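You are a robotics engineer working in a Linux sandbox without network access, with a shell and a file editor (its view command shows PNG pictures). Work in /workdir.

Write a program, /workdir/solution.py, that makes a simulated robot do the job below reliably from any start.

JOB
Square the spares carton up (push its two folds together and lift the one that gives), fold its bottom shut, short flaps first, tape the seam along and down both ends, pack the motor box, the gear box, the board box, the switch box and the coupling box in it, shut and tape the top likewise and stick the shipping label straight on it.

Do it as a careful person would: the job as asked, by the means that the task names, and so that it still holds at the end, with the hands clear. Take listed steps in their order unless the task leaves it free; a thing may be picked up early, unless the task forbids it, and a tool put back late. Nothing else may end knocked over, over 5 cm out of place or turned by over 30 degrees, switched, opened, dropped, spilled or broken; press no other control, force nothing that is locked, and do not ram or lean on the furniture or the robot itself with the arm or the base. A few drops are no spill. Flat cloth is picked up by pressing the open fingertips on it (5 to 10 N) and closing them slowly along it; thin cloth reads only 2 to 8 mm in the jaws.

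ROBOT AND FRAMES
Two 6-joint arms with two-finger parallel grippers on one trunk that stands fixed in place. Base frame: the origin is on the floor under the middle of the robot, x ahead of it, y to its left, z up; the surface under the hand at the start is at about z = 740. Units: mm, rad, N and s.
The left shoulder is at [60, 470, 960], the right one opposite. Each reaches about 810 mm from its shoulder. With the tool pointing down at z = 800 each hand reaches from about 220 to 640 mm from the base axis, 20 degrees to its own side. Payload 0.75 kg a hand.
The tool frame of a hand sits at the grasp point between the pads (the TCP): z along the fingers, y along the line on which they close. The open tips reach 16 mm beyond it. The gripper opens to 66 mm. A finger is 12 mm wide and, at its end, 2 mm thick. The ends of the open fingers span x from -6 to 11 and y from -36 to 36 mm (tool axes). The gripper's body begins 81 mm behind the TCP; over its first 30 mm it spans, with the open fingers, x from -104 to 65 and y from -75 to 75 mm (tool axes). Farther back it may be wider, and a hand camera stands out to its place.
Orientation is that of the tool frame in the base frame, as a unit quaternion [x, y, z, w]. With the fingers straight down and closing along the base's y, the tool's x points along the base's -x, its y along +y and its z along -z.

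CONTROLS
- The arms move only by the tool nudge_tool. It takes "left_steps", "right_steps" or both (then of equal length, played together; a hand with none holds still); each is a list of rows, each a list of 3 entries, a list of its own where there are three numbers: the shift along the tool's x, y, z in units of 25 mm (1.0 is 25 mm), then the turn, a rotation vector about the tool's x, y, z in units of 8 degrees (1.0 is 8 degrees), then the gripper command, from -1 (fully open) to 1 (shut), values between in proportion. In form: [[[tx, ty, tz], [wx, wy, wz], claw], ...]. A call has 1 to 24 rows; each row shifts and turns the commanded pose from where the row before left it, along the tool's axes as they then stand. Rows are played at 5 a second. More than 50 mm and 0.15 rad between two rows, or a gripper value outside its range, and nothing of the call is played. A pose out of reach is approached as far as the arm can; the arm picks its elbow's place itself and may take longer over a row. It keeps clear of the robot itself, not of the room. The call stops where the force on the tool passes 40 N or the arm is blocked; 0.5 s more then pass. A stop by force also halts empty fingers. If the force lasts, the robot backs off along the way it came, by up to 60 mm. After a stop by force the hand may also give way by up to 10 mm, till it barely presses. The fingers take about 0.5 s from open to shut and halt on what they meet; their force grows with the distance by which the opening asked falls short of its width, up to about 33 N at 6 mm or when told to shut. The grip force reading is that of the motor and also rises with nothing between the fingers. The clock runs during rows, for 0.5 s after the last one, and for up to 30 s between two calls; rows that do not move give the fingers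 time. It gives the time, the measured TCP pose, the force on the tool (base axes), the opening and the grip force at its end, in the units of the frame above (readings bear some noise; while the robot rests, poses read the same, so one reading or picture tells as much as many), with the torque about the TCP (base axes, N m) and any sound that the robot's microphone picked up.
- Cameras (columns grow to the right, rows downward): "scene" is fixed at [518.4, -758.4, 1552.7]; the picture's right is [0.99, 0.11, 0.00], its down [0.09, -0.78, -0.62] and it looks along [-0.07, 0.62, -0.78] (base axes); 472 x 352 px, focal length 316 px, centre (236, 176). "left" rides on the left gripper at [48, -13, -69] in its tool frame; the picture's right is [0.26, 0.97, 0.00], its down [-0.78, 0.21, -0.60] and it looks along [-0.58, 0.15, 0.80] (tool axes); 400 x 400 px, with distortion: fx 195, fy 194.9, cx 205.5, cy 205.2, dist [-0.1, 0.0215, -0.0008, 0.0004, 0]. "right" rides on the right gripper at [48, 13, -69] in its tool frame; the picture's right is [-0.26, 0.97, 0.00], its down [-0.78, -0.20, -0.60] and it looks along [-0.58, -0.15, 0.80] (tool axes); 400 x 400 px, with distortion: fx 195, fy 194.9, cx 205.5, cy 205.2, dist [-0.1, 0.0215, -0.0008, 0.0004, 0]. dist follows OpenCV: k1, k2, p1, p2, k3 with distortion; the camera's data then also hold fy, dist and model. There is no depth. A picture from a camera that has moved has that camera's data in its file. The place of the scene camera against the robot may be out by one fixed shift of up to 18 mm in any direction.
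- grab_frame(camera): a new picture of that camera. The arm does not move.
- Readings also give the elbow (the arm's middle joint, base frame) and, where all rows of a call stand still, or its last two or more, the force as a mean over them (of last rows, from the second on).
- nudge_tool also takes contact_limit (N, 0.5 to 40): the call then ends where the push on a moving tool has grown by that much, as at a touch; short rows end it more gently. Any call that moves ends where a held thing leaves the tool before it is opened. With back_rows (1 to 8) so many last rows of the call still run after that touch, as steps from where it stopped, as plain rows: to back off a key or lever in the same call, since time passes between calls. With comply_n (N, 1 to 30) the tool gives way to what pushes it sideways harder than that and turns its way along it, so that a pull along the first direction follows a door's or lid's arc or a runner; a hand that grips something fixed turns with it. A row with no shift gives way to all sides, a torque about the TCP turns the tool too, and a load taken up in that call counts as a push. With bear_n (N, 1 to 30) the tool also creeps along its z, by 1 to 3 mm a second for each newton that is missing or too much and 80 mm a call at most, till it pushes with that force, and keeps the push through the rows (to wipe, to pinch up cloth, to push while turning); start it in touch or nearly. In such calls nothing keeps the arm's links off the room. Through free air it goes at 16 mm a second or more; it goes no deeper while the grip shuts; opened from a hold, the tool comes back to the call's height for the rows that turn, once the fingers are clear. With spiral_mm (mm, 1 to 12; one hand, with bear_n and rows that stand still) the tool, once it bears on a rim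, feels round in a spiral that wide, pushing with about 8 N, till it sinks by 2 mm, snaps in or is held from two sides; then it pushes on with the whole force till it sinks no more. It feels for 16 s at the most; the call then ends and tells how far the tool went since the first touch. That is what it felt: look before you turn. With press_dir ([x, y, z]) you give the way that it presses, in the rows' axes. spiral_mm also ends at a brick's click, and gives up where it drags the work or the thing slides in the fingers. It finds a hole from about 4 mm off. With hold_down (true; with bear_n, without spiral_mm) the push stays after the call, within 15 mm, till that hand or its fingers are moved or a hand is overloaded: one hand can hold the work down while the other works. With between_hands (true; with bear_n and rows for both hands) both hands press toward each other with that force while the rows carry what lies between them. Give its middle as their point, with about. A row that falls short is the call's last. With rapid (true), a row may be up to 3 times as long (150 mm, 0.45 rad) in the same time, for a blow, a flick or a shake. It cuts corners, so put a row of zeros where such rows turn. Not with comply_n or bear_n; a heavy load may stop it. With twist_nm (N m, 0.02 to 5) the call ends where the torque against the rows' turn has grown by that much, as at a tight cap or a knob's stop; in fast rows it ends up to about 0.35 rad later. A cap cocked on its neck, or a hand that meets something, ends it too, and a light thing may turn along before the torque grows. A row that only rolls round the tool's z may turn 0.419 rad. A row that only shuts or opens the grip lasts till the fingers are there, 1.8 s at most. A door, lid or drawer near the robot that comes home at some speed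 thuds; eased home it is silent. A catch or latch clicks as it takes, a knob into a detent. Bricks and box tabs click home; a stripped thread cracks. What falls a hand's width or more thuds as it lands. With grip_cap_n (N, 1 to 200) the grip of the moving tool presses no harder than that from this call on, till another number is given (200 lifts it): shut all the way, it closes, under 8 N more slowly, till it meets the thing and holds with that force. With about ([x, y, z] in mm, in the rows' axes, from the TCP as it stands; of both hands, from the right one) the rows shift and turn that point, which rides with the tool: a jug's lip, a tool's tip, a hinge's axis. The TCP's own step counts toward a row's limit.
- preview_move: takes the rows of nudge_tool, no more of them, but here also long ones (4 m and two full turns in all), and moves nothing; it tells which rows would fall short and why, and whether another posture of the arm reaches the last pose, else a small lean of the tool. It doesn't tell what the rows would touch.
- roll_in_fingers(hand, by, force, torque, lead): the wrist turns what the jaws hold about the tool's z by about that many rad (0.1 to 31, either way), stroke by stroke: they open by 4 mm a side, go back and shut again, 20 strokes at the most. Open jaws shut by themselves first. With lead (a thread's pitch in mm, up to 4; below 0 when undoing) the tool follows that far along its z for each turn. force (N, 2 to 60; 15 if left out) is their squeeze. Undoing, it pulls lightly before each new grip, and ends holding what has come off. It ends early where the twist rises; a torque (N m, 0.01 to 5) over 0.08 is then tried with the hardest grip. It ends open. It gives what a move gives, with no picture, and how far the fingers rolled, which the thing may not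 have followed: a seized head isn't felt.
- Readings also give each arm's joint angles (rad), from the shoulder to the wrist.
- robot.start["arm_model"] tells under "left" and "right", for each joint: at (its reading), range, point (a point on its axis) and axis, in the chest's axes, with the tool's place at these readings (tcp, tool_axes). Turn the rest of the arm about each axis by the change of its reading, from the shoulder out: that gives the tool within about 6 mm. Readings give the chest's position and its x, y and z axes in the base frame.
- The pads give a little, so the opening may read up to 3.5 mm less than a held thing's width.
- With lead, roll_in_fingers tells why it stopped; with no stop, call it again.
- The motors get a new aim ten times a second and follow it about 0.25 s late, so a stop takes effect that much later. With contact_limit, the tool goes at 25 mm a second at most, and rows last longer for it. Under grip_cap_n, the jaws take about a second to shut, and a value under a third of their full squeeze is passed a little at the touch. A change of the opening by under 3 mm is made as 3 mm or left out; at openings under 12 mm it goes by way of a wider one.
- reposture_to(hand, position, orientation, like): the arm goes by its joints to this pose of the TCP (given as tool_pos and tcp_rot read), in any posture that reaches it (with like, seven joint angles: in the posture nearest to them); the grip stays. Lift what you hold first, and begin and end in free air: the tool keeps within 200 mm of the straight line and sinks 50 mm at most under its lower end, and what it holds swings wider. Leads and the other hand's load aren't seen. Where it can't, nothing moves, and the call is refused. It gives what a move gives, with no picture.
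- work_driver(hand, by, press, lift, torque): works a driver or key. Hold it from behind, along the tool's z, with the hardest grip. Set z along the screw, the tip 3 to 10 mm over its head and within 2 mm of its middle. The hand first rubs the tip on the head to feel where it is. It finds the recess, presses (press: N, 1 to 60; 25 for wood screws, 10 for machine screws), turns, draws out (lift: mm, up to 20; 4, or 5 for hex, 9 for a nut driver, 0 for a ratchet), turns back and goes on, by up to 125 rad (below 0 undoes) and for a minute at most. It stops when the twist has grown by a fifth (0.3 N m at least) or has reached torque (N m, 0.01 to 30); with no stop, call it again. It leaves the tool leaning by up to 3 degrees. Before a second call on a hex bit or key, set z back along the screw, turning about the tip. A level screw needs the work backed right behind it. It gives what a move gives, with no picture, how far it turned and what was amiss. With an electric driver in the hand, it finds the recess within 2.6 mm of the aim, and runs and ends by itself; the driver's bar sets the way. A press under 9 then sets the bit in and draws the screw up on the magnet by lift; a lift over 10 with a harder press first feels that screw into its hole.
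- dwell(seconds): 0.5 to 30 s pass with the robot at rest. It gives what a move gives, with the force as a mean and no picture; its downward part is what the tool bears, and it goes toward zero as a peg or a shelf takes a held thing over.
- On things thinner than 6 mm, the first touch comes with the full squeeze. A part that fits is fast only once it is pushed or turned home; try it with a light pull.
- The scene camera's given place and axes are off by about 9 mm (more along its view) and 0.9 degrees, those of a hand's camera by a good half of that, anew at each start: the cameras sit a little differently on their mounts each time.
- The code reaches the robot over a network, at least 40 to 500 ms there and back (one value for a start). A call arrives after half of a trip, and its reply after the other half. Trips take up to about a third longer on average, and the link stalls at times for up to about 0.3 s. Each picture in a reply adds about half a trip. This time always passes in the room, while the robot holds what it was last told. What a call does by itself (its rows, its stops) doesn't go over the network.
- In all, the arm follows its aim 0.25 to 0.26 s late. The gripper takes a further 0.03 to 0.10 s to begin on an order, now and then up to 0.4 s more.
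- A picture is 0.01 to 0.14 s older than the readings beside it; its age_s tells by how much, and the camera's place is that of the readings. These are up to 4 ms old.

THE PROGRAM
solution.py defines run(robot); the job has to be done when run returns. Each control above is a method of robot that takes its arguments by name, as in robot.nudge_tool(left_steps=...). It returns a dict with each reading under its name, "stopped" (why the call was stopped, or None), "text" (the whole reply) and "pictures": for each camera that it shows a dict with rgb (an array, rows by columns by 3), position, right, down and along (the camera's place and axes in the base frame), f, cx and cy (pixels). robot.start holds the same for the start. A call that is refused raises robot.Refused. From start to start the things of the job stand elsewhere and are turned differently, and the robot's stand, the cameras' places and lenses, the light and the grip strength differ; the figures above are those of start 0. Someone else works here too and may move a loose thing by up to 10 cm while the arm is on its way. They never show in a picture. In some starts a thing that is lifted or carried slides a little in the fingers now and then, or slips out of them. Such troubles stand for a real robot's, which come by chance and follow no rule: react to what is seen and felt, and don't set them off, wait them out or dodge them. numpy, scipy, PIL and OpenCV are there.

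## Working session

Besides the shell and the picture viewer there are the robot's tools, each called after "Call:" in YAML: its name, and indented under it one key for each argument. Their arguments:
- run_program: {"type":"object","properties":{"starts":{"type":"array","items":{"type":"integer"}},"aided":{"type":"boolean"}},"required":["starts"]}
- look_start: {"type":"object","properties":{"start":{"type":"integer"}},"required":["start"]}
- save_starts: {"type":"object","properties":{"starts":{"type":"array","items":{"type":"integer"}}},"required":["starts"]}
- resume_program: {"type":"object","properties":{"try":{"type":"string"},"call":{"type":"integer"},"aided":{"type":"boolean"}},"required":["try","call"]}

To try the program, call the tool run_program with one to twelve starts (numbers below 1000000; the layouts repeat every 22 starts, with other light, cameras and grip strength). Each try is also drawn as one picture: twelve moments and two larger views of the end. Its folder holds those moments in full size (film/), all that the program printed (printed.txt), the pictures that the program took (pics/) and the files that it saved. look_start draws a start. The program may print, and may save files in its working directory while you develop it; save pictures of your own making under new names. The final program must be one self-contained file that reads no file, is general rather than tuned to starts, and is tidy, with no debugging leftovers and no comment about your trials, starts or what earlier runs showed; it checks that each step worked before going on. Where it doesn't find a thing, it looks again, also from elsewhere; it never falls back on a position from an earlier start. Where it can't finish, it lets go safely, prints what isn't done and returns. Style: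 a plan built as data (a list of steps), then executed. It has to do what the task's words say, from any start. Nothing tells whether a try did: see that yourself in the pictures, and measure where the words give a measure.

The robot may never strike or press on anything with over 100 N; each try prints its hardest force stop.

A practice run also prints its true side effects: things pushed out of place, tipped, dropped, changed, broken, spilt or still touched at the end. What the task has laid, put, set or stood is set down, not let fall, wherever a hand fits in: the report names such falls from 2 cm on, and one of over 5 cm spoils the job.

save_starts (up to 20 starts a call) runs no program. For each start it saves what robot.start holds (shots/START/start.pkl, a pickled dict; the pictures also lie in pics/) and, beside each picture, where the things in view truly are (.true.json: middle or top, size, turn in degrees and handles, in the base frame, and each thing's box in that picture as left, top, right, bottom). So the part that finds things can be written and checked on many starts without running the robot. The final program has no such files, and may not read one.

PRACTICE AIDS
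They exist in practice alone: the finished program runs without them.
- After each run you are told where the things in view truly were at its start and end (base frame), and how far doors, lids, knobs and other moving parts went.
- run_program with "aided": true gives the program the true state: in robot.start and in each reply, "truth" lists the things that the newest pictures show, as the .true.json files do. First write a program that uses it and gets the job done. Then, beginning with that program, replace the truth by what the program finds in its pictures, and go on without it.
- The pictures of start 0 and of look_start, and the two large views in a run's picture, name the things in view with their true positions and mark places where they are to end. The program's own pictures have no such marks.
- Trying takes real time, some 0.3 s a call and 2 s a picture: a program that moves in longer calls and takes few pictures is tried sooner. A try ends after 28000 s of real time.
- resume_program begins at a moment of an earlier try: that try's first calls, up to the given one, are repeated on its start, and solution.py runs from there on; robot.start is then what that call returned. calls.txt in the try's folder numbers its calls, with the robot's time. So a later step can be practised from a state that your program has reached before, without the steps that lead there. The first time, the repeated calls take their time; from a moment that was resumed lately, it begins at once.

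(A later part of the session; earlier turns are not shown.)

```bash
cd /workdir; ls; ls dev runs | head -150
```

```text
dev
pics
runs
shots
solution.py
start0
tools
v
dev:
b.py
cl.py
e1.py
e10.py
e11.py
e12.py
e13.py
e14.py
e15.py
e16.py
e17.py
e18.py
e19.py
e2.py
e20.py
e21.py
e22.py
e3.py
e4.py
e5.py
e6.py
e7.py
e8.py
e9.py
geo.py
gunlib.py
p
stand.py
xlib.py

runs:
003_start2
004_start0
005_start0
006_start0
007_start0
010_start1
011_start1
011_start23
012_start1
013_start1
014_start1
015_start1
016_start1
017_start1
018_start1
019_start1
020_start1
021_start1
022_start1
023_start1
024_start1
025_start1
026_start1
027_start1
028_start1
029_start1
030_start1
031_start1
032_start1
033_start1
034_start1
035_start1
036_start1
037_start1
038_start1
039_start1
040_start1
041_start1
042_start1
043_start1
044_start1
045_start1
046_start1
047_start1
048_start1
```

```bash
cd /workdir; cat dev/xlib.py; cat dev/cl.py; cat dev/gunlib.py; cat dev/b.py
```

```text
import numpy as np, time, json, cv2
from scipy.spatial.transform import Rotation as Rot
np.set_printoptions(precision=1,suppress=True,linewidth=200)
_LOG=[];DATA=[]
def print(*a): _LOG.append(' '.join(str(x) for x in a))
HANDS=('left','right')
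def unit(v):
    v=np.array(v,float);return v/np.linalg.norm(v)
def V(*a): return np.array(a,float)
def frame(z,y):
    z=unit(z);y=np.array(y,float);y=unit(y-z*(y@z));return np.column_stack([np.cross(y,z),y,z])
def framex(z,x):
    z=unit(z);x=np.array(x,float);x=unit(x-z*(x@z));return np.column_stack([x,np.cross(z,x),z])
def rot(axis,deg): return Rot.from_rotvec(unit(axis)*np.radians(deg)).as_matrix()
def rv(M): return Rot.from_matrix(M).as_rotvec()
def Rz(a): c,s=np.cos(a),np.sin(a);return np.array([[c,-s,0],[s,c,0],[0,0,1.]])
def Ry(a): c,s=np.cos(a),np.sin(a);return np.array([[c,0,s],[0,1,0],[-s,0,c]])
def Rx(a): c,s=np.cos(a),np.sin(a);return np.array([[1,0,0],[0,c,-s],[0,s,c]])
SH={'left':V(60,470,960),'right':V(60,-470,960)}
L1,L2,L3,BEND=305.9,300.,199.7,0.1974
T0=np.array([[0,0,1.],[0,1,0],[-1,0,0]])   # tool axes in last link axes (x forward)
def fk(h,q):
    "q: 6 canonical joints (right arm signs)"
    A=Rz(q[0]);e=SH[h]+A@V(np.sin(q[1]+BEND),0,np.cos(q[1]+BEND))*L1
    F=A@Ry(q[1]+q[2]-np.pi/2);w=e+F[:,0]*L2
    G=F@Rx(q[3])@Ry(q[4])@Rx(q[5])
    return w+G[:,0]*L3,G@T0,e,w
def ik(h,p,M,flip=False):
    w=np.array(p,float)-M[:,2]*L3-SH[h];d=np.linalg.norm(w)
    q0=np.arctan2(w[1],w[0]);r=np.hypot(w[0],w[1]);a=np.arctan2(r,w[2])
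    dd=min(d,L1+L2-1e-6)
    b=np.arccos((L1**2+dd**2-L2**2)/(2*L1*dd));c=np.arccos((L2**2+dd**2-L1**2)/(2*L2*dd))
    q1=a-b-BEND;q2=a+c-q1
    F=Rz(q0)@Ry(q1+q2-np.pi/2);W=F.T@M@T0.T
    q4=np.arccos(np.clip(W[0,0],-1,1));q3=np.arctan2(W[1,0],-W[2,0])
    if flip: q4=-q4;q3=(q3+2*np.pi)%(2*np.pi)-np.pi
    X=(Rx(q3)@Ry(q4)).T@W;q5=np.arctan2(X[2,1],X[1,1])
    return V(q0,q1,q2,q3,q4,q5),d
LO=V(-3.054,-1.815,0.035,-3.054,-1.833,-3.054);HI=V(3.054,1.222,3.107,3.054,2.199,3.054)
def canon(h,j):
    q=V(j[0],j[1],j[3],j[4],j[5],j[6])
    return q*V(-1,1,1,-1,1,-1) if h=='left' else q
def uncanon(h,q):
    q=q*V(-1,1,1,-1,1,-1) if h=='left' else q
    return [q[0],q[1],0.,q[2],q[3],q[4],q[5]]
class Stop(Exception): pass
OFF={'left':np.radians([.75,1.2,-1.1,-.3,2.5,1.1]),'right':np.radians([-.9,-.3,-.1,1.1,2.2,-.6])}
def near(h,p,M,q0):
    best=None
    for f in(False,True):
        q,d=ik(h,p,M,f)
        for j in(3,5): q[j]=q0[j]+(q[j]-q0[j]+np.pi)%(2*np.pi)-np.pi
        c=np.abs(q-q0).sum()
        if best is None or c<best[0]: best=(c,q,d)
    return best[1:]
def margin(h,q,P):
    m=9.
    for (p0,M0),(p1,M1) in zip([P[0]]+P[:-1],P):
        r=rv(M0.T@M1);n=int(max(1,np.ceil(np.linalg.norm(V(*p1)-p0)/36),np.ceil(np.linalg.norm(r)/.12)))
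        for i in range(1,n+1):
            q1,d=near(h,p0+(V(*p1)-p0)*i/n,M0@Rot.from_rotvec(r*i/n).as_matrix(),q)
            m=min(m,(q1-LO).min(),(HI-q1).min(),(600-d)/50,abs(q1[4])-.1,(.42-np.abs(q1-q).max())*3);q=q1
    return m
def sagband(h,q):
    g=grav(h,q);return V(0,.0023*g[1],.002*g[2],0,0,0),V(.0047,.004+.0014*abs(g[1]),.011,.004,.0025,.006)
class X:
    def __init__(s,robot,state=None):
        s.r=robot;s.last=robot.start;s.n=0;s.seen={};s.ff=1.;s.mem={}
        s.qw={h:s.q(h)+OFF[h] for h in HANDS};s.dir={h:np.zeros(6) for h in HANDS};s.bias={h:np.zeros(6) for h in HANDS}
        s.nom={h:(s.rpose(h)[0]+V(0,0,7),np.diag([-1.,1,-1])) for h in HANDS};s.g={h:-1. for h in HANDS}
        if state:
            s.nom={h:(V(*state['nom'][h][0]),Rot.from_quat(state['nom'][h][1]).as_matrix()) for h in HANDS};s.g=state['g'];s.n=state['n'];s.seen=state.get('seen',{});s.mem=state.get('mem',{})
            for k in('qw','dir','bias'): setattr(s,k,{h:V(*state[k][h]) for h in HANDS})
        s.note(robot.start)
    @property
    def cmd(s): return {h:fk(h,s.qw[h])[:2] for h in HANDS}
    def note(s,x):
        for t in x.get('truth',[]) or []: s.seen[t['name']]=t
    def mark(s,name=''):
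        print('STATE',name,json.dumps(dict(n=s.n,g=s.g,mem=s.mem,nom={h:[s.nom[h][0].tolist(),Rot.from_matrix(s.nom[h][1]).as_quat().tolist()] for h in HANDS},seen=s.seen,**{k:{h:getattr(s,k)[h].tolist() for h in HANDS} for k in('qw','dir','bias')})))
    def rpose(s,h):
        return np.array(s.last[h+'_tool_pos'],float),Rot.from_quat(s.last[h+'_tcp_rot']).as_matrix()
    def pose(s,h): return fk(h,s.q(h)+OFF[h])[:2]
    def q(s,h): return canon(h,s.last[h+'_joint angles'])
    def rep(s,hs):
        for h in hs:
            p,M=s.cmd[h];q,Q=s.pose(h)
            print(f'#{s.n} {h[0]} at',q,'e',q-p,'r',np.degrees(rv(Q@M.T)),'F',V(*s.last[h+'_contact_force']),'g',s.last[h+'_finger_gap'],s.last['stopped'] or '')
        for l in s.last['text'].split('\n'):
            if l and not any(l.startswith(k) for k in('time','left_','right_','chest','left joints','right joints')): print('   >>',l[:300])
    def aim(s,h,p,M):
        q,d=near(h,p,M,s.qw[h])
        if d>600 or np.any(q<LO) or np.any(q>HI): print('UNREACHABLE',h,p,d,np.round(q,2).tolist());raise Stop
        if np.abs(q-s.qw[h]).max()>.45: print('SINGULAR',h,p,np.round(q,2).tolist(),np.round(s.qw[h],2).tolist());raise Stop
        s.dir[h]=np.clip(s.dir[h]+(q-s.qw[h])/.004,-1,1);s.qw[h]=q;sag,band=sagband(h,q)
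        qc=q-OFF[h]-sag-s.bias[h]+s.ff*band*s.dir[h];qc[2]=max(qc[2],BEND+.2)
        return fk(h,qc)[:2]
    def resync(s,h):
        s.nom[h]=s.rpose(h);s.qw[h]=s.q(h)+OFF[h];s.dir[h]*=0
    def learn(s,h):
        "take the rest error as load"
        s.bias[h]=s.bias[h]+(s.q(h)+OFF[h]-s.qw[h])*V(0,1,1,1,1,1)
    def path(s,left=None,right=None,v=36,w=0.12,quiet=False,**kw):
        "lists of (p,M[,g]) waypoints; same length if both"
        W={h:x for h,x in(('left',left),('right',right)) if x};rows={h:[] for h in W};poses={h:[] for h in W}
        cur={h:s.cmd[h] for h in W};nom={h:s.nom[h] for h in W};keep=({h:s.qw[h] for h in W},{h:s.dir[h] for h in W})
        try:
          for k in range(len(next(iter(W.values())))):
            n=1;seg={}
            for h in W:
                p0,M0=cur[h];x=W[h][k];p=p0 if x[0] is None else V(*x[0]);M=M0 if x[1] is None else x[1]
                if len(x)>2: s.g[h]=float(x[2])
                r=rv(M0.T@M);seg[h]=(p0,M0,p,r,s.g[h]);cur[h]=(p,M)
                n=int(max(n,np.ceil(np.linalg.norm(p-p0)/v-1e-6),np.ceil(np.linalg.norm(r)/w-1e-6)))
            for h in W:
                p0,M0,p,r,g=seg[h]
                for i in range(1,n+1):
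                    a,A=s.aim(h,p0+(p-p0)*i/n,M0@Rot.from_rotvec(r*i/n).as_matrix());b,B=nom[h]
                    d=B.T@(a-b);t=rv(B.T@A);d*=min(1,49.5/(np.linalg.norm(d)+1e-9));t*=min(1,.149/(np.linalg.norm(t)+1e-9))
                    nom[h]=(b+B@d,B@Rot.from_rotvec(t).as_matrix())
                    rows[h].append([(d/25).tolist(),(t/np.radians(8)).tolist(),g]);poses[h].append(nom[h])
        except Stop:
            s.qw.update(keep[0]);s.dir.update(keep[1]);raise
        N=len(next(iter(rows.values())))
        for i in range(0,N,24):
            s.last=s.r.nudge_tool(**{h+'_steps':rows[h][i:i+24] for h in W},**kw);s.n+=1;s.note(s.last)
            for h in W: s.nom[h]=poses[h][min(i+23,N-1)]
            if s.last['stopped'] or (not quiet and i+24>=N): s.rep(W)
            if 'out of reach' in s.last['text']:
                s.rep(W);raise Stop
            if s.last['stopped']:
                for h in W: s.resync(h)
                return s.last['stopped']
        DATA.append(dict(n=s.n,kw=kw,want={h:s.qw[h].tolist() for h in W},dir={h:s.dir[h].tolist() for h in W},read={k:v for k,v in s.last.items() if k.startswith(('left','right','stopped','time'))}))
    def go(s,h,p=None,M=None,g=None,**kw):
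        return s.path(**{h:[(p,M) if g is None else (p,M,g)]},**kw)
    def rel(s,h,d,**kw): return s.go(h,s.cmd[h][0]+V(*d),**kw)
    def grip(s,h,g,**kw): return s.path(**{h:[(None,None,g)]*3},**kw)
    def repost(s,h,p,M,flip=False):
        q,d=ik(h,p,M,flip);s.qw[h]=q;s.dir[h]*=0;a,A=s.aim(h,p,M)
        s.last=s.r.reposture_to(hand=h,position=list(map(float,a)),orientation=Rot.from_matrix(A).as_quat().tolist(),like=list(map(float,uncanon(h,q))));s.n+=1
        s.nom[h]=(a,A);s.rep([h])
    def enter(s,h,poses,g=None,**kw):
        "go to poses[0] in a posture from which all the poses can be followed"
        P=[x[:2] for x in poses];m=margin(h,s.qw[h],[s.cmd[h]]+P)
        if m>.1: return s.go(h,*P[0],g,**kw)
        ms=[margin(h,ik(h,*P[0],f)[0],P) for f in(0,1)];print('  posture margins',round(m,2),np.round(ms,2).tolist())
        if max(ms)<0: raise Stop
        s.repost(h,*P[0],bool(np.argmax(ms)))
        if g is not None and g!=s.g[h]: s.grip(h,g,quiet=True)
    def pic(s,c,name=None):
        x=s.r.grab_frame(camera=c);s.n+=1;s.note(x);s.fresh={t['name']:t for t in x.get('truth',[]) or []}
        p=x['pictures'][c]
        if name:
            cv2.imwrite(f'{name}.png',p['rgb'][...,::-1])
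            d={k:(v.tolist() if hasattr(v,'tolist') else v) for k,v in p.items() if k!='rgb'}
            d['est']={h:[a.tolist() for a in s.pose(h)] for h in HANDS};d['truth']=x.get('truth');d['read']={k:v for k,v in s.last.items() if k.startswith(('left','right'))}
            json.dump(d,open(f'{name}.json','w'))
        return p
    def carton(s,tag=''):
        print('  carton',tag,'; '.join((f"{t['name'][14:].replace('bottom flap','B').replace('top flap','T')} {t['now']:.0f}" if 'now' in t else f"{t['name'][14:]} {t.get('centre',t.get('top'))} yaw {t['yaw']} tilt {t.get('tilt')}") for n,t in sorted(s.fresh.items()) if n.startswith('spares') and 'inside' not in n and abs(t.get('now',9))>1.5))
CAM={'left':V(48,-13,-69),'right':V(48,13,-69)}
def look(h,eye,target,up):
    "tool pose with the camera at eye and target seen 15 deg off tool z toward -x; tool x near 'up'"
    M=framex(unit(V(*target)-V(*eye)),up)@Ry(np.radians(8))
    return V(*eye)-M@CAM[h],M

def view(h,target,dist,dirn,q0=None):
    "best tool pose that sees target from about direction dirn (unit vector from target to eye)"
    best=None;dirn=unit(dirn);eye=V(*target)+dirn*dist
    for tilt in(15,25,35):
        for roll in range(0,360,15):
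            a=framex(-dirn,[0.01,0.02,-1] if abs(dirn[2])<.9 else [-1,0,0])@Rz(np.radians(roll))
            M=a@Ry(np.radians(tilt));p=eye-M@CAM[h];q,d=ik(h,p,M)
            c=max(0,d-585)*.3+abs(q[3])+.5*abs(q[5])+10*np.sum(np.maximum(0,q-HI+.2)+np.maximum(0,LO+.2-q))+abs(tilt-20)*.02
            low=min((p+M@V(a_,b_,c_))[2] for a_,b_,c_ in[(0,36,16),(0,-36,16),(65,75,-81),(65,-75,-81),(-104,30,-100),(-104,-30,-100)])
            c+=max(0,760-low)
            if best is None or c<best[0]: best=(c,p,M)
    return best[1],best[2]
def run(robot):
    x=X(robot,STATE)
    try: main(x)
    except Stop: print('stopped')
    except robot.Refused as e: print('REFUSED',e)
    except Exception:
        import traceback;print(traceback.format_exc())
    x.mark('end');json.dump(DATA,open('data.json','w'));open('log.txt','w').write('\n'.join(_LOG)+'\n')
def jac(h,q):
    p,M,e,w=fk(h,q);A=Rz(q[0]);F=A@Ry(q[1]+q[2]-np.pi/2);G=F@Rx(q[3])
    ax=[V(0,0,1),A[:,1],A[:,1],F[:,0],G[:,1],M[:,2]];pt=[SH[h],SH[h],e,w,w,w]
    return np.array([np.r_[np.cross(a,p-o)/1000,a] for a,o in zip(ax,pt)]).T
def grav(h,q):
    p,M,e,w=fk(h,q);A=Rz(q[0]);F=A@Ry(q[1]+q[2]-np.pi/2);G=F@Rx(q[3])
    ax=[V(0,0,1),A[:,1],A[:,1],F[:,0],G[:,1],M[:,2]];pt=[SH[h],SH[h],e,w,w,w]
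    t=np.zeros(6)
    for c,mass,n in(((SH[h]+e)/2+.2*(e-SH[h]),.8,2),((e+w)/2,.75,3),(w+M[:,2]*75,.85,6)):
        for j in range(n): t[j]+=np.cross(c-pt[j],V(0,0,-9.81*mass))@ax[j]/1000
    return t

Z=V(0,0,1)
def tip(p,M,x=0,y=0): return V(*p)-M@V(x,y,16)
def toward(az,el):
    a,e=np.radians([az,el]);return V(np.cos(a)*np.cos(e),np.sin(a)*np.cos(e),-np.sin(e))
class Box:
    def __init__(s,x,top=188):
        T=x.seen;a,b=(V(*T['spares carton '+n+' bottom flap']['pivot']) for n in('left','right'))
        s.c=(a+b)/2;s.c[2]=740;s.d=unit((a-b)*V(1,1,0));s.l=np.cross(s.d,Z);s.top=top;s.P=np.degrees(np.arctan2(s.d[1],s.d[0]))
        print('  box',s.c,round(s.P,1))
    def at(s,a,b,z): return s.c+s.d*a+s.l*b+Z*z
    def hand(s,a,b,z,zd,zl,xdir,g,fin=0):
        ax=-unit(Z+s.d*np.tan(np.radians(zd))+s.l*np.tan(np.radians(zl)));M=framex(ax,xdir)
        y=fin*np.sign(M[:,1]@s.d)*(16.5*(1-g)+2)
        return tip(s.at(a,b,z),M,0,y),M,g
    def side(s,a,b,z,az,el,g,sg=1,fin=0):
        M=framex(toward(s.P+az+180,el),Z*sg);y=fin*np.sign(M[:,1]@s.l)*(16.5*(1-g)+2)
        return tip(s.at(a,b,z),M,0,y),M,g
    def arc(s,a,r): a=np.radians(a);return 120-r*np.sin(a)+5*np.cos(a),s.top-4+r*np.cos(a)+5*np.sin(a)
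    def larc(s,a,r): a=np.radians(a);return 85-r*np.sin(a)+5*np.cos(a),s.top+r*np.cos(a)+5*np.sin(a)
    def pinch(s,n,a,b,lean,sx,g,r=70,dz=0):
        "pinch flap n at fold angle a; b along crease (l for short, d for long flaps); lean toward +b; tool x toward sx*b"
        o,e,z,t={'N':(s.d,122,s.top-4,s.l),'F':(-s.d,122,s.top-4,s.l),'L':(s.l,87,s.top,s.d),'R':(-s.l,87,s.top,s.d)}[n]
        a,k=np.radians([a,lean]);up=Z*np.cos(a)-o*np.sin(a)
        return s.c+o*e+Z*(z+dz)+t*b+up*r,framex(-(up*np.cos(k)+t*np.sin(k)),t*sx),g
def lbox(x):
    B=Box(x);t=x.seen['spares carton back bottom flap'];B.d=-unit(V(*t['axis'])*V(1,1,0));B.d*=np.sign(B.d[1]);B.l=np.cross(B.d,Z)
    B.c=V(*t['pivot'])-B.l*85;B.c[2]=740;print('  box',B.c,B.d*100);return B
def mkbox(c,P,top=188):
    s=Box.__new__(Box);s.c=V(*c,740);s.P=P;P=np.radians(P);s.d=V(np.cos(P),np.sin(P),0);s.l=np.cross(s.d,Z);s.top=top;return s
def _upper(s,n,a,t,b,lean,sx,gap,r=56,dz=0):
    "tool turned by t like a pinch; the outer fingertip lies on the flap (angle a) at radius r"
    M=s.pinch(n,t,b,lean,sx,1)[1];p,Ma,_=s.pinch(n,a,b,0,sx,1,r,dz);o={'N':s.d,'F':-s.d,'L':s.l,'R':-s.l}[n]
    out=lambda a:o*np.cos(np.radians(a))+Z*np.sin(np.radians(a))
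    return p+out(a)*2-M@V(0,np.sign(M[:,1]@out(t))*gap/2,16),M,1-gap/33
def _straddle(s,n,b,z,gap,ll,xs,ui=None):
    o={'N':s.d,'F':-s.d}[n];M=framex(-unit(Z+s.l*np.tan(np.radians(ll))),s.l*xs)
    return tip(s.c+o*(126-gap/2 if ui is None else ui+gap/2)+s.l*b+Z*(s.top-4+z),M),M,1-gap/33
Box.upper=_upper;Box.straddle=_straddle
TILT=np.radians(36)
MG=frame([np.sin(TILT),0,-np.cos(TILT)],[0,1,0]);PG=V(-48,-17,-3)   # tool in gun frame
ROLLER=V(141.5,-50.5,0)
def gunG(P,psi):
    a,s=np.radians([P,psi]);d=V(np.cos(a),np.sin(a),0);gx=-(d*np.cos(s)+Z*np.sin(s));gy=-d*np.sin(s)+Z*np.cos(s)
    return np.column_stack([gx,gy,np.cross(gx,gy)])
def gun(p,P,psi):
    "tool pose for roller centre at p, pull azimuth P, handle elevation psi"
    G=gunG(P,psi);return V(*p)+G@(PG-ROLLER),G@MG
#!/usr/bin/env python3
# b.py exp.py [try mark] : build solution.py from xlib + experiment
import sys,re
st='None'
if len(sys.argv)>2:
    import glob
    d=glob.glob(f'/workdir/runs/{sys.argv[2]}*')[0]
    for l in open(d+'/log.txt'):
        if l.startswith('STATE '+sys.argv[3]+' '):
            js=l.split(' ',2)[2].strip();st='json.loads(%r)'%js
            import json;print(d,'call',json.loads(js)['n'])
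open('/workdir/solution.py','w').write(open('/workdir/dev/xlib.py').read()+'\nSTATE='+st+'\n'+open(sys.argv[1]).read())
```

```bash
cd /workdir; cat dev/e22.py | sed -n '/^def main/,$p'; echo ------; sed -n '/^def main/,$p' runs/028_start1/solution.py; dev/p 048 220 | tail -40; cat dev/geo.py
```

```text
def main(x):
    x.pic('scene');B=Box(x);d,l=B.d,B.l;h='right'
    S=lambda z,gap:B.straddle('F',3,z,gap,-15,-1)
    x.go(h,*S(110,66));x.go(h,*S(40,66),v=12);x.learn(h)
    x.path(right=[S(0,66),S(-48,66)],v=8);x.path(right=[S(-48,46)]*2+[S(-48,30)]*3,v=8);x.pic('scene');x.carton('sq')
    x.r.dwell(seconds=5);x.n+=1
    x.path(right=[S(-48,66)]*3+[S(-20,66),S(20,66),S(110,66)],v=12);x.pic('scene');x.carton('rel');B=Box(x)
    R=lambda z:B.hand(-60,-35,z,-20,-35,-d,1)
    x.go(h,R(330)[0]-l*60-d*40,R(330)[1],1);x.bias[h]*=0;x.mark('short')
    longflap(x,B,'R');B=Box(x)
    x.go(h,*R(260));x.go(h,*R(200),v=15);x.go(h,*R(180),v=6);x.rel('left',[0,0,120]);x.pic('scene');x.carton('r');B=Box(x);x.mark('r')
    longflap(x,B,'L');x.rel(h,[0,0,80]);x.pic('scene','z');x.carton();x.mark('l')
------
def main(x):
    h='right';G=Rz(np.radians(10));c=V(524,-546,769)
    p,M=c+G@PG,G@MG
    x.enter(h,[(p+Z*100,M),(p,M)]);x.go(h,p+Z*40);x.go(h,p,v=10);x.pic(h,'g0');x.grip(h,1)
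    x.go(h,p+Z*120,v=10);x.pic(h,'g1');x.pic('scene','s1');print(x.fresh.get('red tape gun'))
    x.learn(h);x.mark('lifted')
    st=[gun([560,-300,900],180,40),gun([560,-300,770],180,40),gun([400,-300,770],180,40),gun([400,-300,770],180,90),gun([400,-300,770],180,135)]
    for s in st: print(s[0],[np.round(ik(h,*s,f)[0],2).tolist() for f in(0,1)])
    x.enter(h,st);x.learn(h);x.go(h,*st[0]);x.pic(h,'g2');x.pic('scene','s2');print(x.fresh.get('red tape gun'))
    x.mark('up')
#162 l at [ 406.2 -113.5  965.8] e [-0.3 -1.4  4.2] r [-0.7 -0.1 -0.2] F [  9.2 -14.    1. ] g 14.8 
  carton 4  [405.0, -202.0, 877.0] yaw -54.0 tilt 90; back wall 91; front B 41; left B 88; left wall 89; right B 90; right wall 89
#164 l at [ 410.  -110.8  961.6] e [-6.6 -6.4  8.4] r [-1.  -0.1 -0.8] F [ 2.2 -2.5 -2. ] g 40.3 
  carton 5  [406.0, -201.0, 876.0] yaw -55.0 tilt 90; back wall 91; front B 35; left B 87; left wall 89; right B 90; right wall 89
#166 l at [ 418.5 -104.6  963.5] e [-9.9 -9.5 12.6] r [-1.6  0.3 -0.7] F [-1.9  1.9 -1.1] g 66.0 
  carton 6  [410.0, -199.0, 876.0] yaw -55.0 tilt 90; back wall 91; front B 33; left B 87; left wall 89; right B 89; right wall 89
#168 l at [ 417.4 -106.7  964.3] e [-13.5 -13.5  17.4] r [-2.4  0.1 -1. ] F [-2.8  2.1  5.4] g 66.0 
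  carton 7  [412.0, -199.0, 876.0] yaw -55.0 tilt 90; back wall 91; front B 38; left B 87; left wall 89; right B 89; right wall 89
#170 l at [ 415.4 -110.8  952.1] e [-16.8 -18.6  20.8] r [-2.8 -0.  -1.4] F [-0.6 -5.1 13.3] g 66.0 
  carton 8  [416.0, -196.0, 876.0] yaw -55.0 tilt 91; back wall 91; front B 43; front T -4; left B 87; left wall 89; right B 89; right wall 89
  box [ 487.5 -146.   740. ] 125.2
#172 r at [ 489.5 -222.  1020. ] e [0.5 2.1 7.4] r [ 0.7 -0.8  0.2] F [-7.9 -4.  -1.6] g 0.0 
#173 r at [ 492.6 -220.8  962.3] e [3.7 3.2 9.8] r [ 1.4 -1.3  0. ] F [ 1.6 -0.3  3.9] g 0.0 
#174 r at [ 491.6 -220.5  945.3] e [ 2.7  3.5 12.8] r [ 1.4 -1.5  0. ] F [ 0.  -1.8  8.1] g 0.0 
#175 l at [ 429.5  -97.7 1043.6] e [-2.6 -5.5 -7.7] r [ 0.5  0.6 -0.4] F [-10.8  16.9  -5.8] g 66.0 
  carton r  [403.0, -203.0, 876.0] yaw -57.0 tilt 90; back wall 88; front B 90; front T 2; left B 90; left wall 92; right B 90; right wall 92
  box [ 475.  -154.5  740. ] 122.8
#177 l at [ 489.7   -9.  1040.6] e [ 3.5  2.2 -3.8] r [0.5 0.3 0.2] F [ 13.8 -14.2   3.3] g 66.0 
#178 l at [509.  -46.9 993.6] e [-0.2 -0.1 -8.4] r [ 0.6  0.6 -0.1] F [-13.5  15.   -4.4] g 66.0 
#179 l at [509.7 -47.9 995.9] e [ 0.5 -1.  -6.1] r [0.7 0.6 0.1] F [-8.3  9.4 -0.8] g 2.5 
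#180 l at [510.6 -47.8 995.5] e [ 1.4 -0.9  5.5] r [-0.2 -0.3  0. ] F [ 3.7 -3.1 12. ] g 2.5 
  carton 0  [403.0, -203.0, 876.0] yaw -57.0 tilt 90; back wall 89; front B 90; front T 2; left B 90; left wall 91; right B 90; right wall 91
#182 l at [497.5 -55.6 993.2] e [3.6 1.1 7.6] r [-1.1  0.4  0.5] F [ 12.3 -15.8   5.1] g 2.6 
  carton 1  [403.0, -203.0, 876.0] yaw -57.0 tilt 90; back B 12; back wall 89; front B 90; front T 2; left B 90; left wall 91; right B 90; right wall 91
#184 l at [480.6 -66.5 984.8] e [ 0.8 -0.7  6.1] r [-1.1  0.2  0.5] F [ 2.5 -4.4  9.2] g 2.6 
  carton 2  [403.0, -203.0, 876.0] yaw -57.0 tilt 90; back B 27; back wall 89; front B 90; left B 90; left wall 91; right B 90; right wall 91
#186 l at [462.2 -77.4 965.8] e [-1.9 -1.5  0.8] r [-0.3  0.4  0.2] F [-2.2  4.4  7.9] g 2.5 
  carton 3  [404.0, -203.0, 876.0] yaw -57.0 tilt 90; back B 48; back wall 89; front B 90; left B 90; left wall 91; right B 90; right wall 91
#188 l at [464.4 -71.  965.6] e [5.7 2.  4. ] r [-0.1 -0.1  0.5] F [  9.3 -15.7   1.1] g 14.0 
  carton 4  [403.0, -203.0, 876.0] yaw -57.0 tilt 90; back B 41; back wall 89; front B 90; left B 90; left wall 91; right B 90; right wall 91
#190 l at [460.  -74.1 962.1] e [11.9  5.9  9. ] r [-0.3 -0.5  1. ] F [ 1.  -0.1 -0.8] g 40.6 
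  carton 5  [403.0, -203.0, 876.0] yaw -57.0 tilt 90; back B 36; back wall 89; front B 90; left B 90; left wall 91; right B 90; right wall 91
#192 l at [451.8 -80.5 964.1] e [16.4  7.6 13.2] r [-0.8 -0.9  1.2] F [-1.3  5.8 -0.3] g 66.0 
  carton 6  [403.0, -203.0, 876.0] yaw -57.0 tilt 90; back B 38; back wall 89; front B 90; left B 90; left wall 91; right B 90; right wall 91
#194 l at [450.2 -82.3 967.7] e [17.5  7.5 20.9] r [-1.3 -1.8  0.9] F [1.9 1.  4.6] g 66.0 
  carton 7  [403.0, -203.0, 876.0] yaw -57.0 tilt 90; back B 47; back wall 89; front B 90; left B 90; left wall 91; right B 90; right wall 91
#196 l at [444.7 -86.6 941.2] e [13.3  3.9  9.9] r [-0.8 -1.3  0.8] F [ 2.7 -2.1  8.8] g 65.7 
  carton 8  [403.0, -203.0, 876.0] yaw -57.0 tilt 90; back B 88; back wall 89; front B 90; left B 90; left wall 91; right B 90; right wall 91
#198 r at [ 489.7 -221.  1022.2] e [0.8 3.  9.6] r [ 0.6 -1.   0.3] F [ 1.2  1.  -5.6] g 0.0 
  carton   [402.0, -204.0, 876.0] yaw -57.0 tilt 90; back B 90; back T 5; back wall 89; front B 90; left B 90; left wall 91; right B 90; right wall 91
def hand_balls(h,g):
    "spheres (x,y,z,r) in tool axes; g: gripper command"
    half=16.5*(1-g);B=[];c=-13 if h=='left' else 13
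    for s in(-1,1):
        for z in(13,4,-6,-18,-32,-46,-62):
            f=min(1,(16-z)/64);t=1+10*f;w=(6+22*f if z>-55 else 19)
            for xx in np.linspace(-max(0,w-t),max(0,w-t),3): B.append((xx+1,s*(half+6*f+t),z,t+1))
    B+=[(x,y,-91,15) for x in(-7,7) for y in np.linspace(-63,63,7)]
    B+=[(-8,0,z,28) for z in(-122,-150)]+[(0,0,-180,26),(0,0,-200,28)]
    B+=[(-45,0,-115,20),(-62,0,-110,21),(-82,0,-107,27),(30,c,-84,9),(49,c,-75,14)]
    return np.array(B)
def arm_balls(h,p,M,g):
    B=hand_balls(h,g);P=np.c_[p+B[:,:3]@M.T,B[:,3]]
    _,_,e,w=fk(h,ik(h,p,M)[0])
    return np.r_[P,[[*(w+(e-w)*t),r] for t,r in((.12,36),(.25,38),(.38,30),(.5,26),(.62,26),(.75,30),(.88,36),(1,40))],[[*(e+(SH[h]-e)*t),36] for t in(.2,.4,.6,.8)]]
def gap(A,B): return (np.linalg.norm(A[:,None,:3]-B[None,:,:3],axis=2)-A[:,None,3]-B[None,:,3]).min()
def boxgap(A,o,K,half):
    q=np.abs((A[:,:3]-o)@K)-half
    return np.linalg.norm(np.maximum(q,0),axis=1)+np.minimum(q.max(1),0)-A[:,3]
def plates(c,d,l,top,N=0,F=0,L=0,R=0):
    "standing carton; top = height of the long creases"
    out={'body':(c+Z*(top-4)/2,np.column_stack([d,l,Z]),V(124,89,(top-4)/2))}
    for n,a,o,e,w,z in(('N',N,d,122,83,top-4),('F',F,-d,122,83,top-4),('L',L,l,87,120,top),('R',R,-l,87,120,top)):
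        a=np.radians(a);t=Z*np.cos(a)-o*np.sin(a);s=np.cross(Z,o)
        out[n]=(c+o*e+Z*z+t*43,np.column_stack([t,s,np.cross(t,s)]),V(43,w,2))
    return out
def check(tag,Lp,Rp,pl):
    A={h:arm_balls(h,*s) for h,s in(('left',Lp),('right',Rp)) if s}
    t=f'{str(tag):8s}'+(f' hands {gap(*A.values()):4.0f}' if len(A)==2 else '')
    for h,s in(('left',Lp),('right',Rp)):
        if s:
            q,dd=ik(h,*s[:2]);t+=f' | {h[0]} d{dd:4.0f} q3-5 {np.round(q[3:],1).tolist()} low {(A[h][:,2]-A[h][:,3]).min():.0f} '+' '.join(f'{n}{v:.0f}' for n,b in pl.items() for v in[boxgap(A[h],*b).min()] if v<15)
    print(t)
def gun_balls(p,P,psi):
    G=gunG(P,psi);B=[(141.5,-50.5,z,12) for z in(-14,0,14)]+[(38+40*np.cos(a),7.5+40*np.sin(a),z,15) for a in np.arange(0,6.2,.52) for z in(-12,12)]
    B+=[(x,-17,0,16) for x in np.linspace(-140,-30,7)]+[(x,y,z,10) for x,y in((128,-22),(110,-35),(110,-10)) for z in(-18,18)]
    B=np.array(B,float);return np.c_[p+(B[:,:3]-ROLLER)@G.T,B[:,3]]
```

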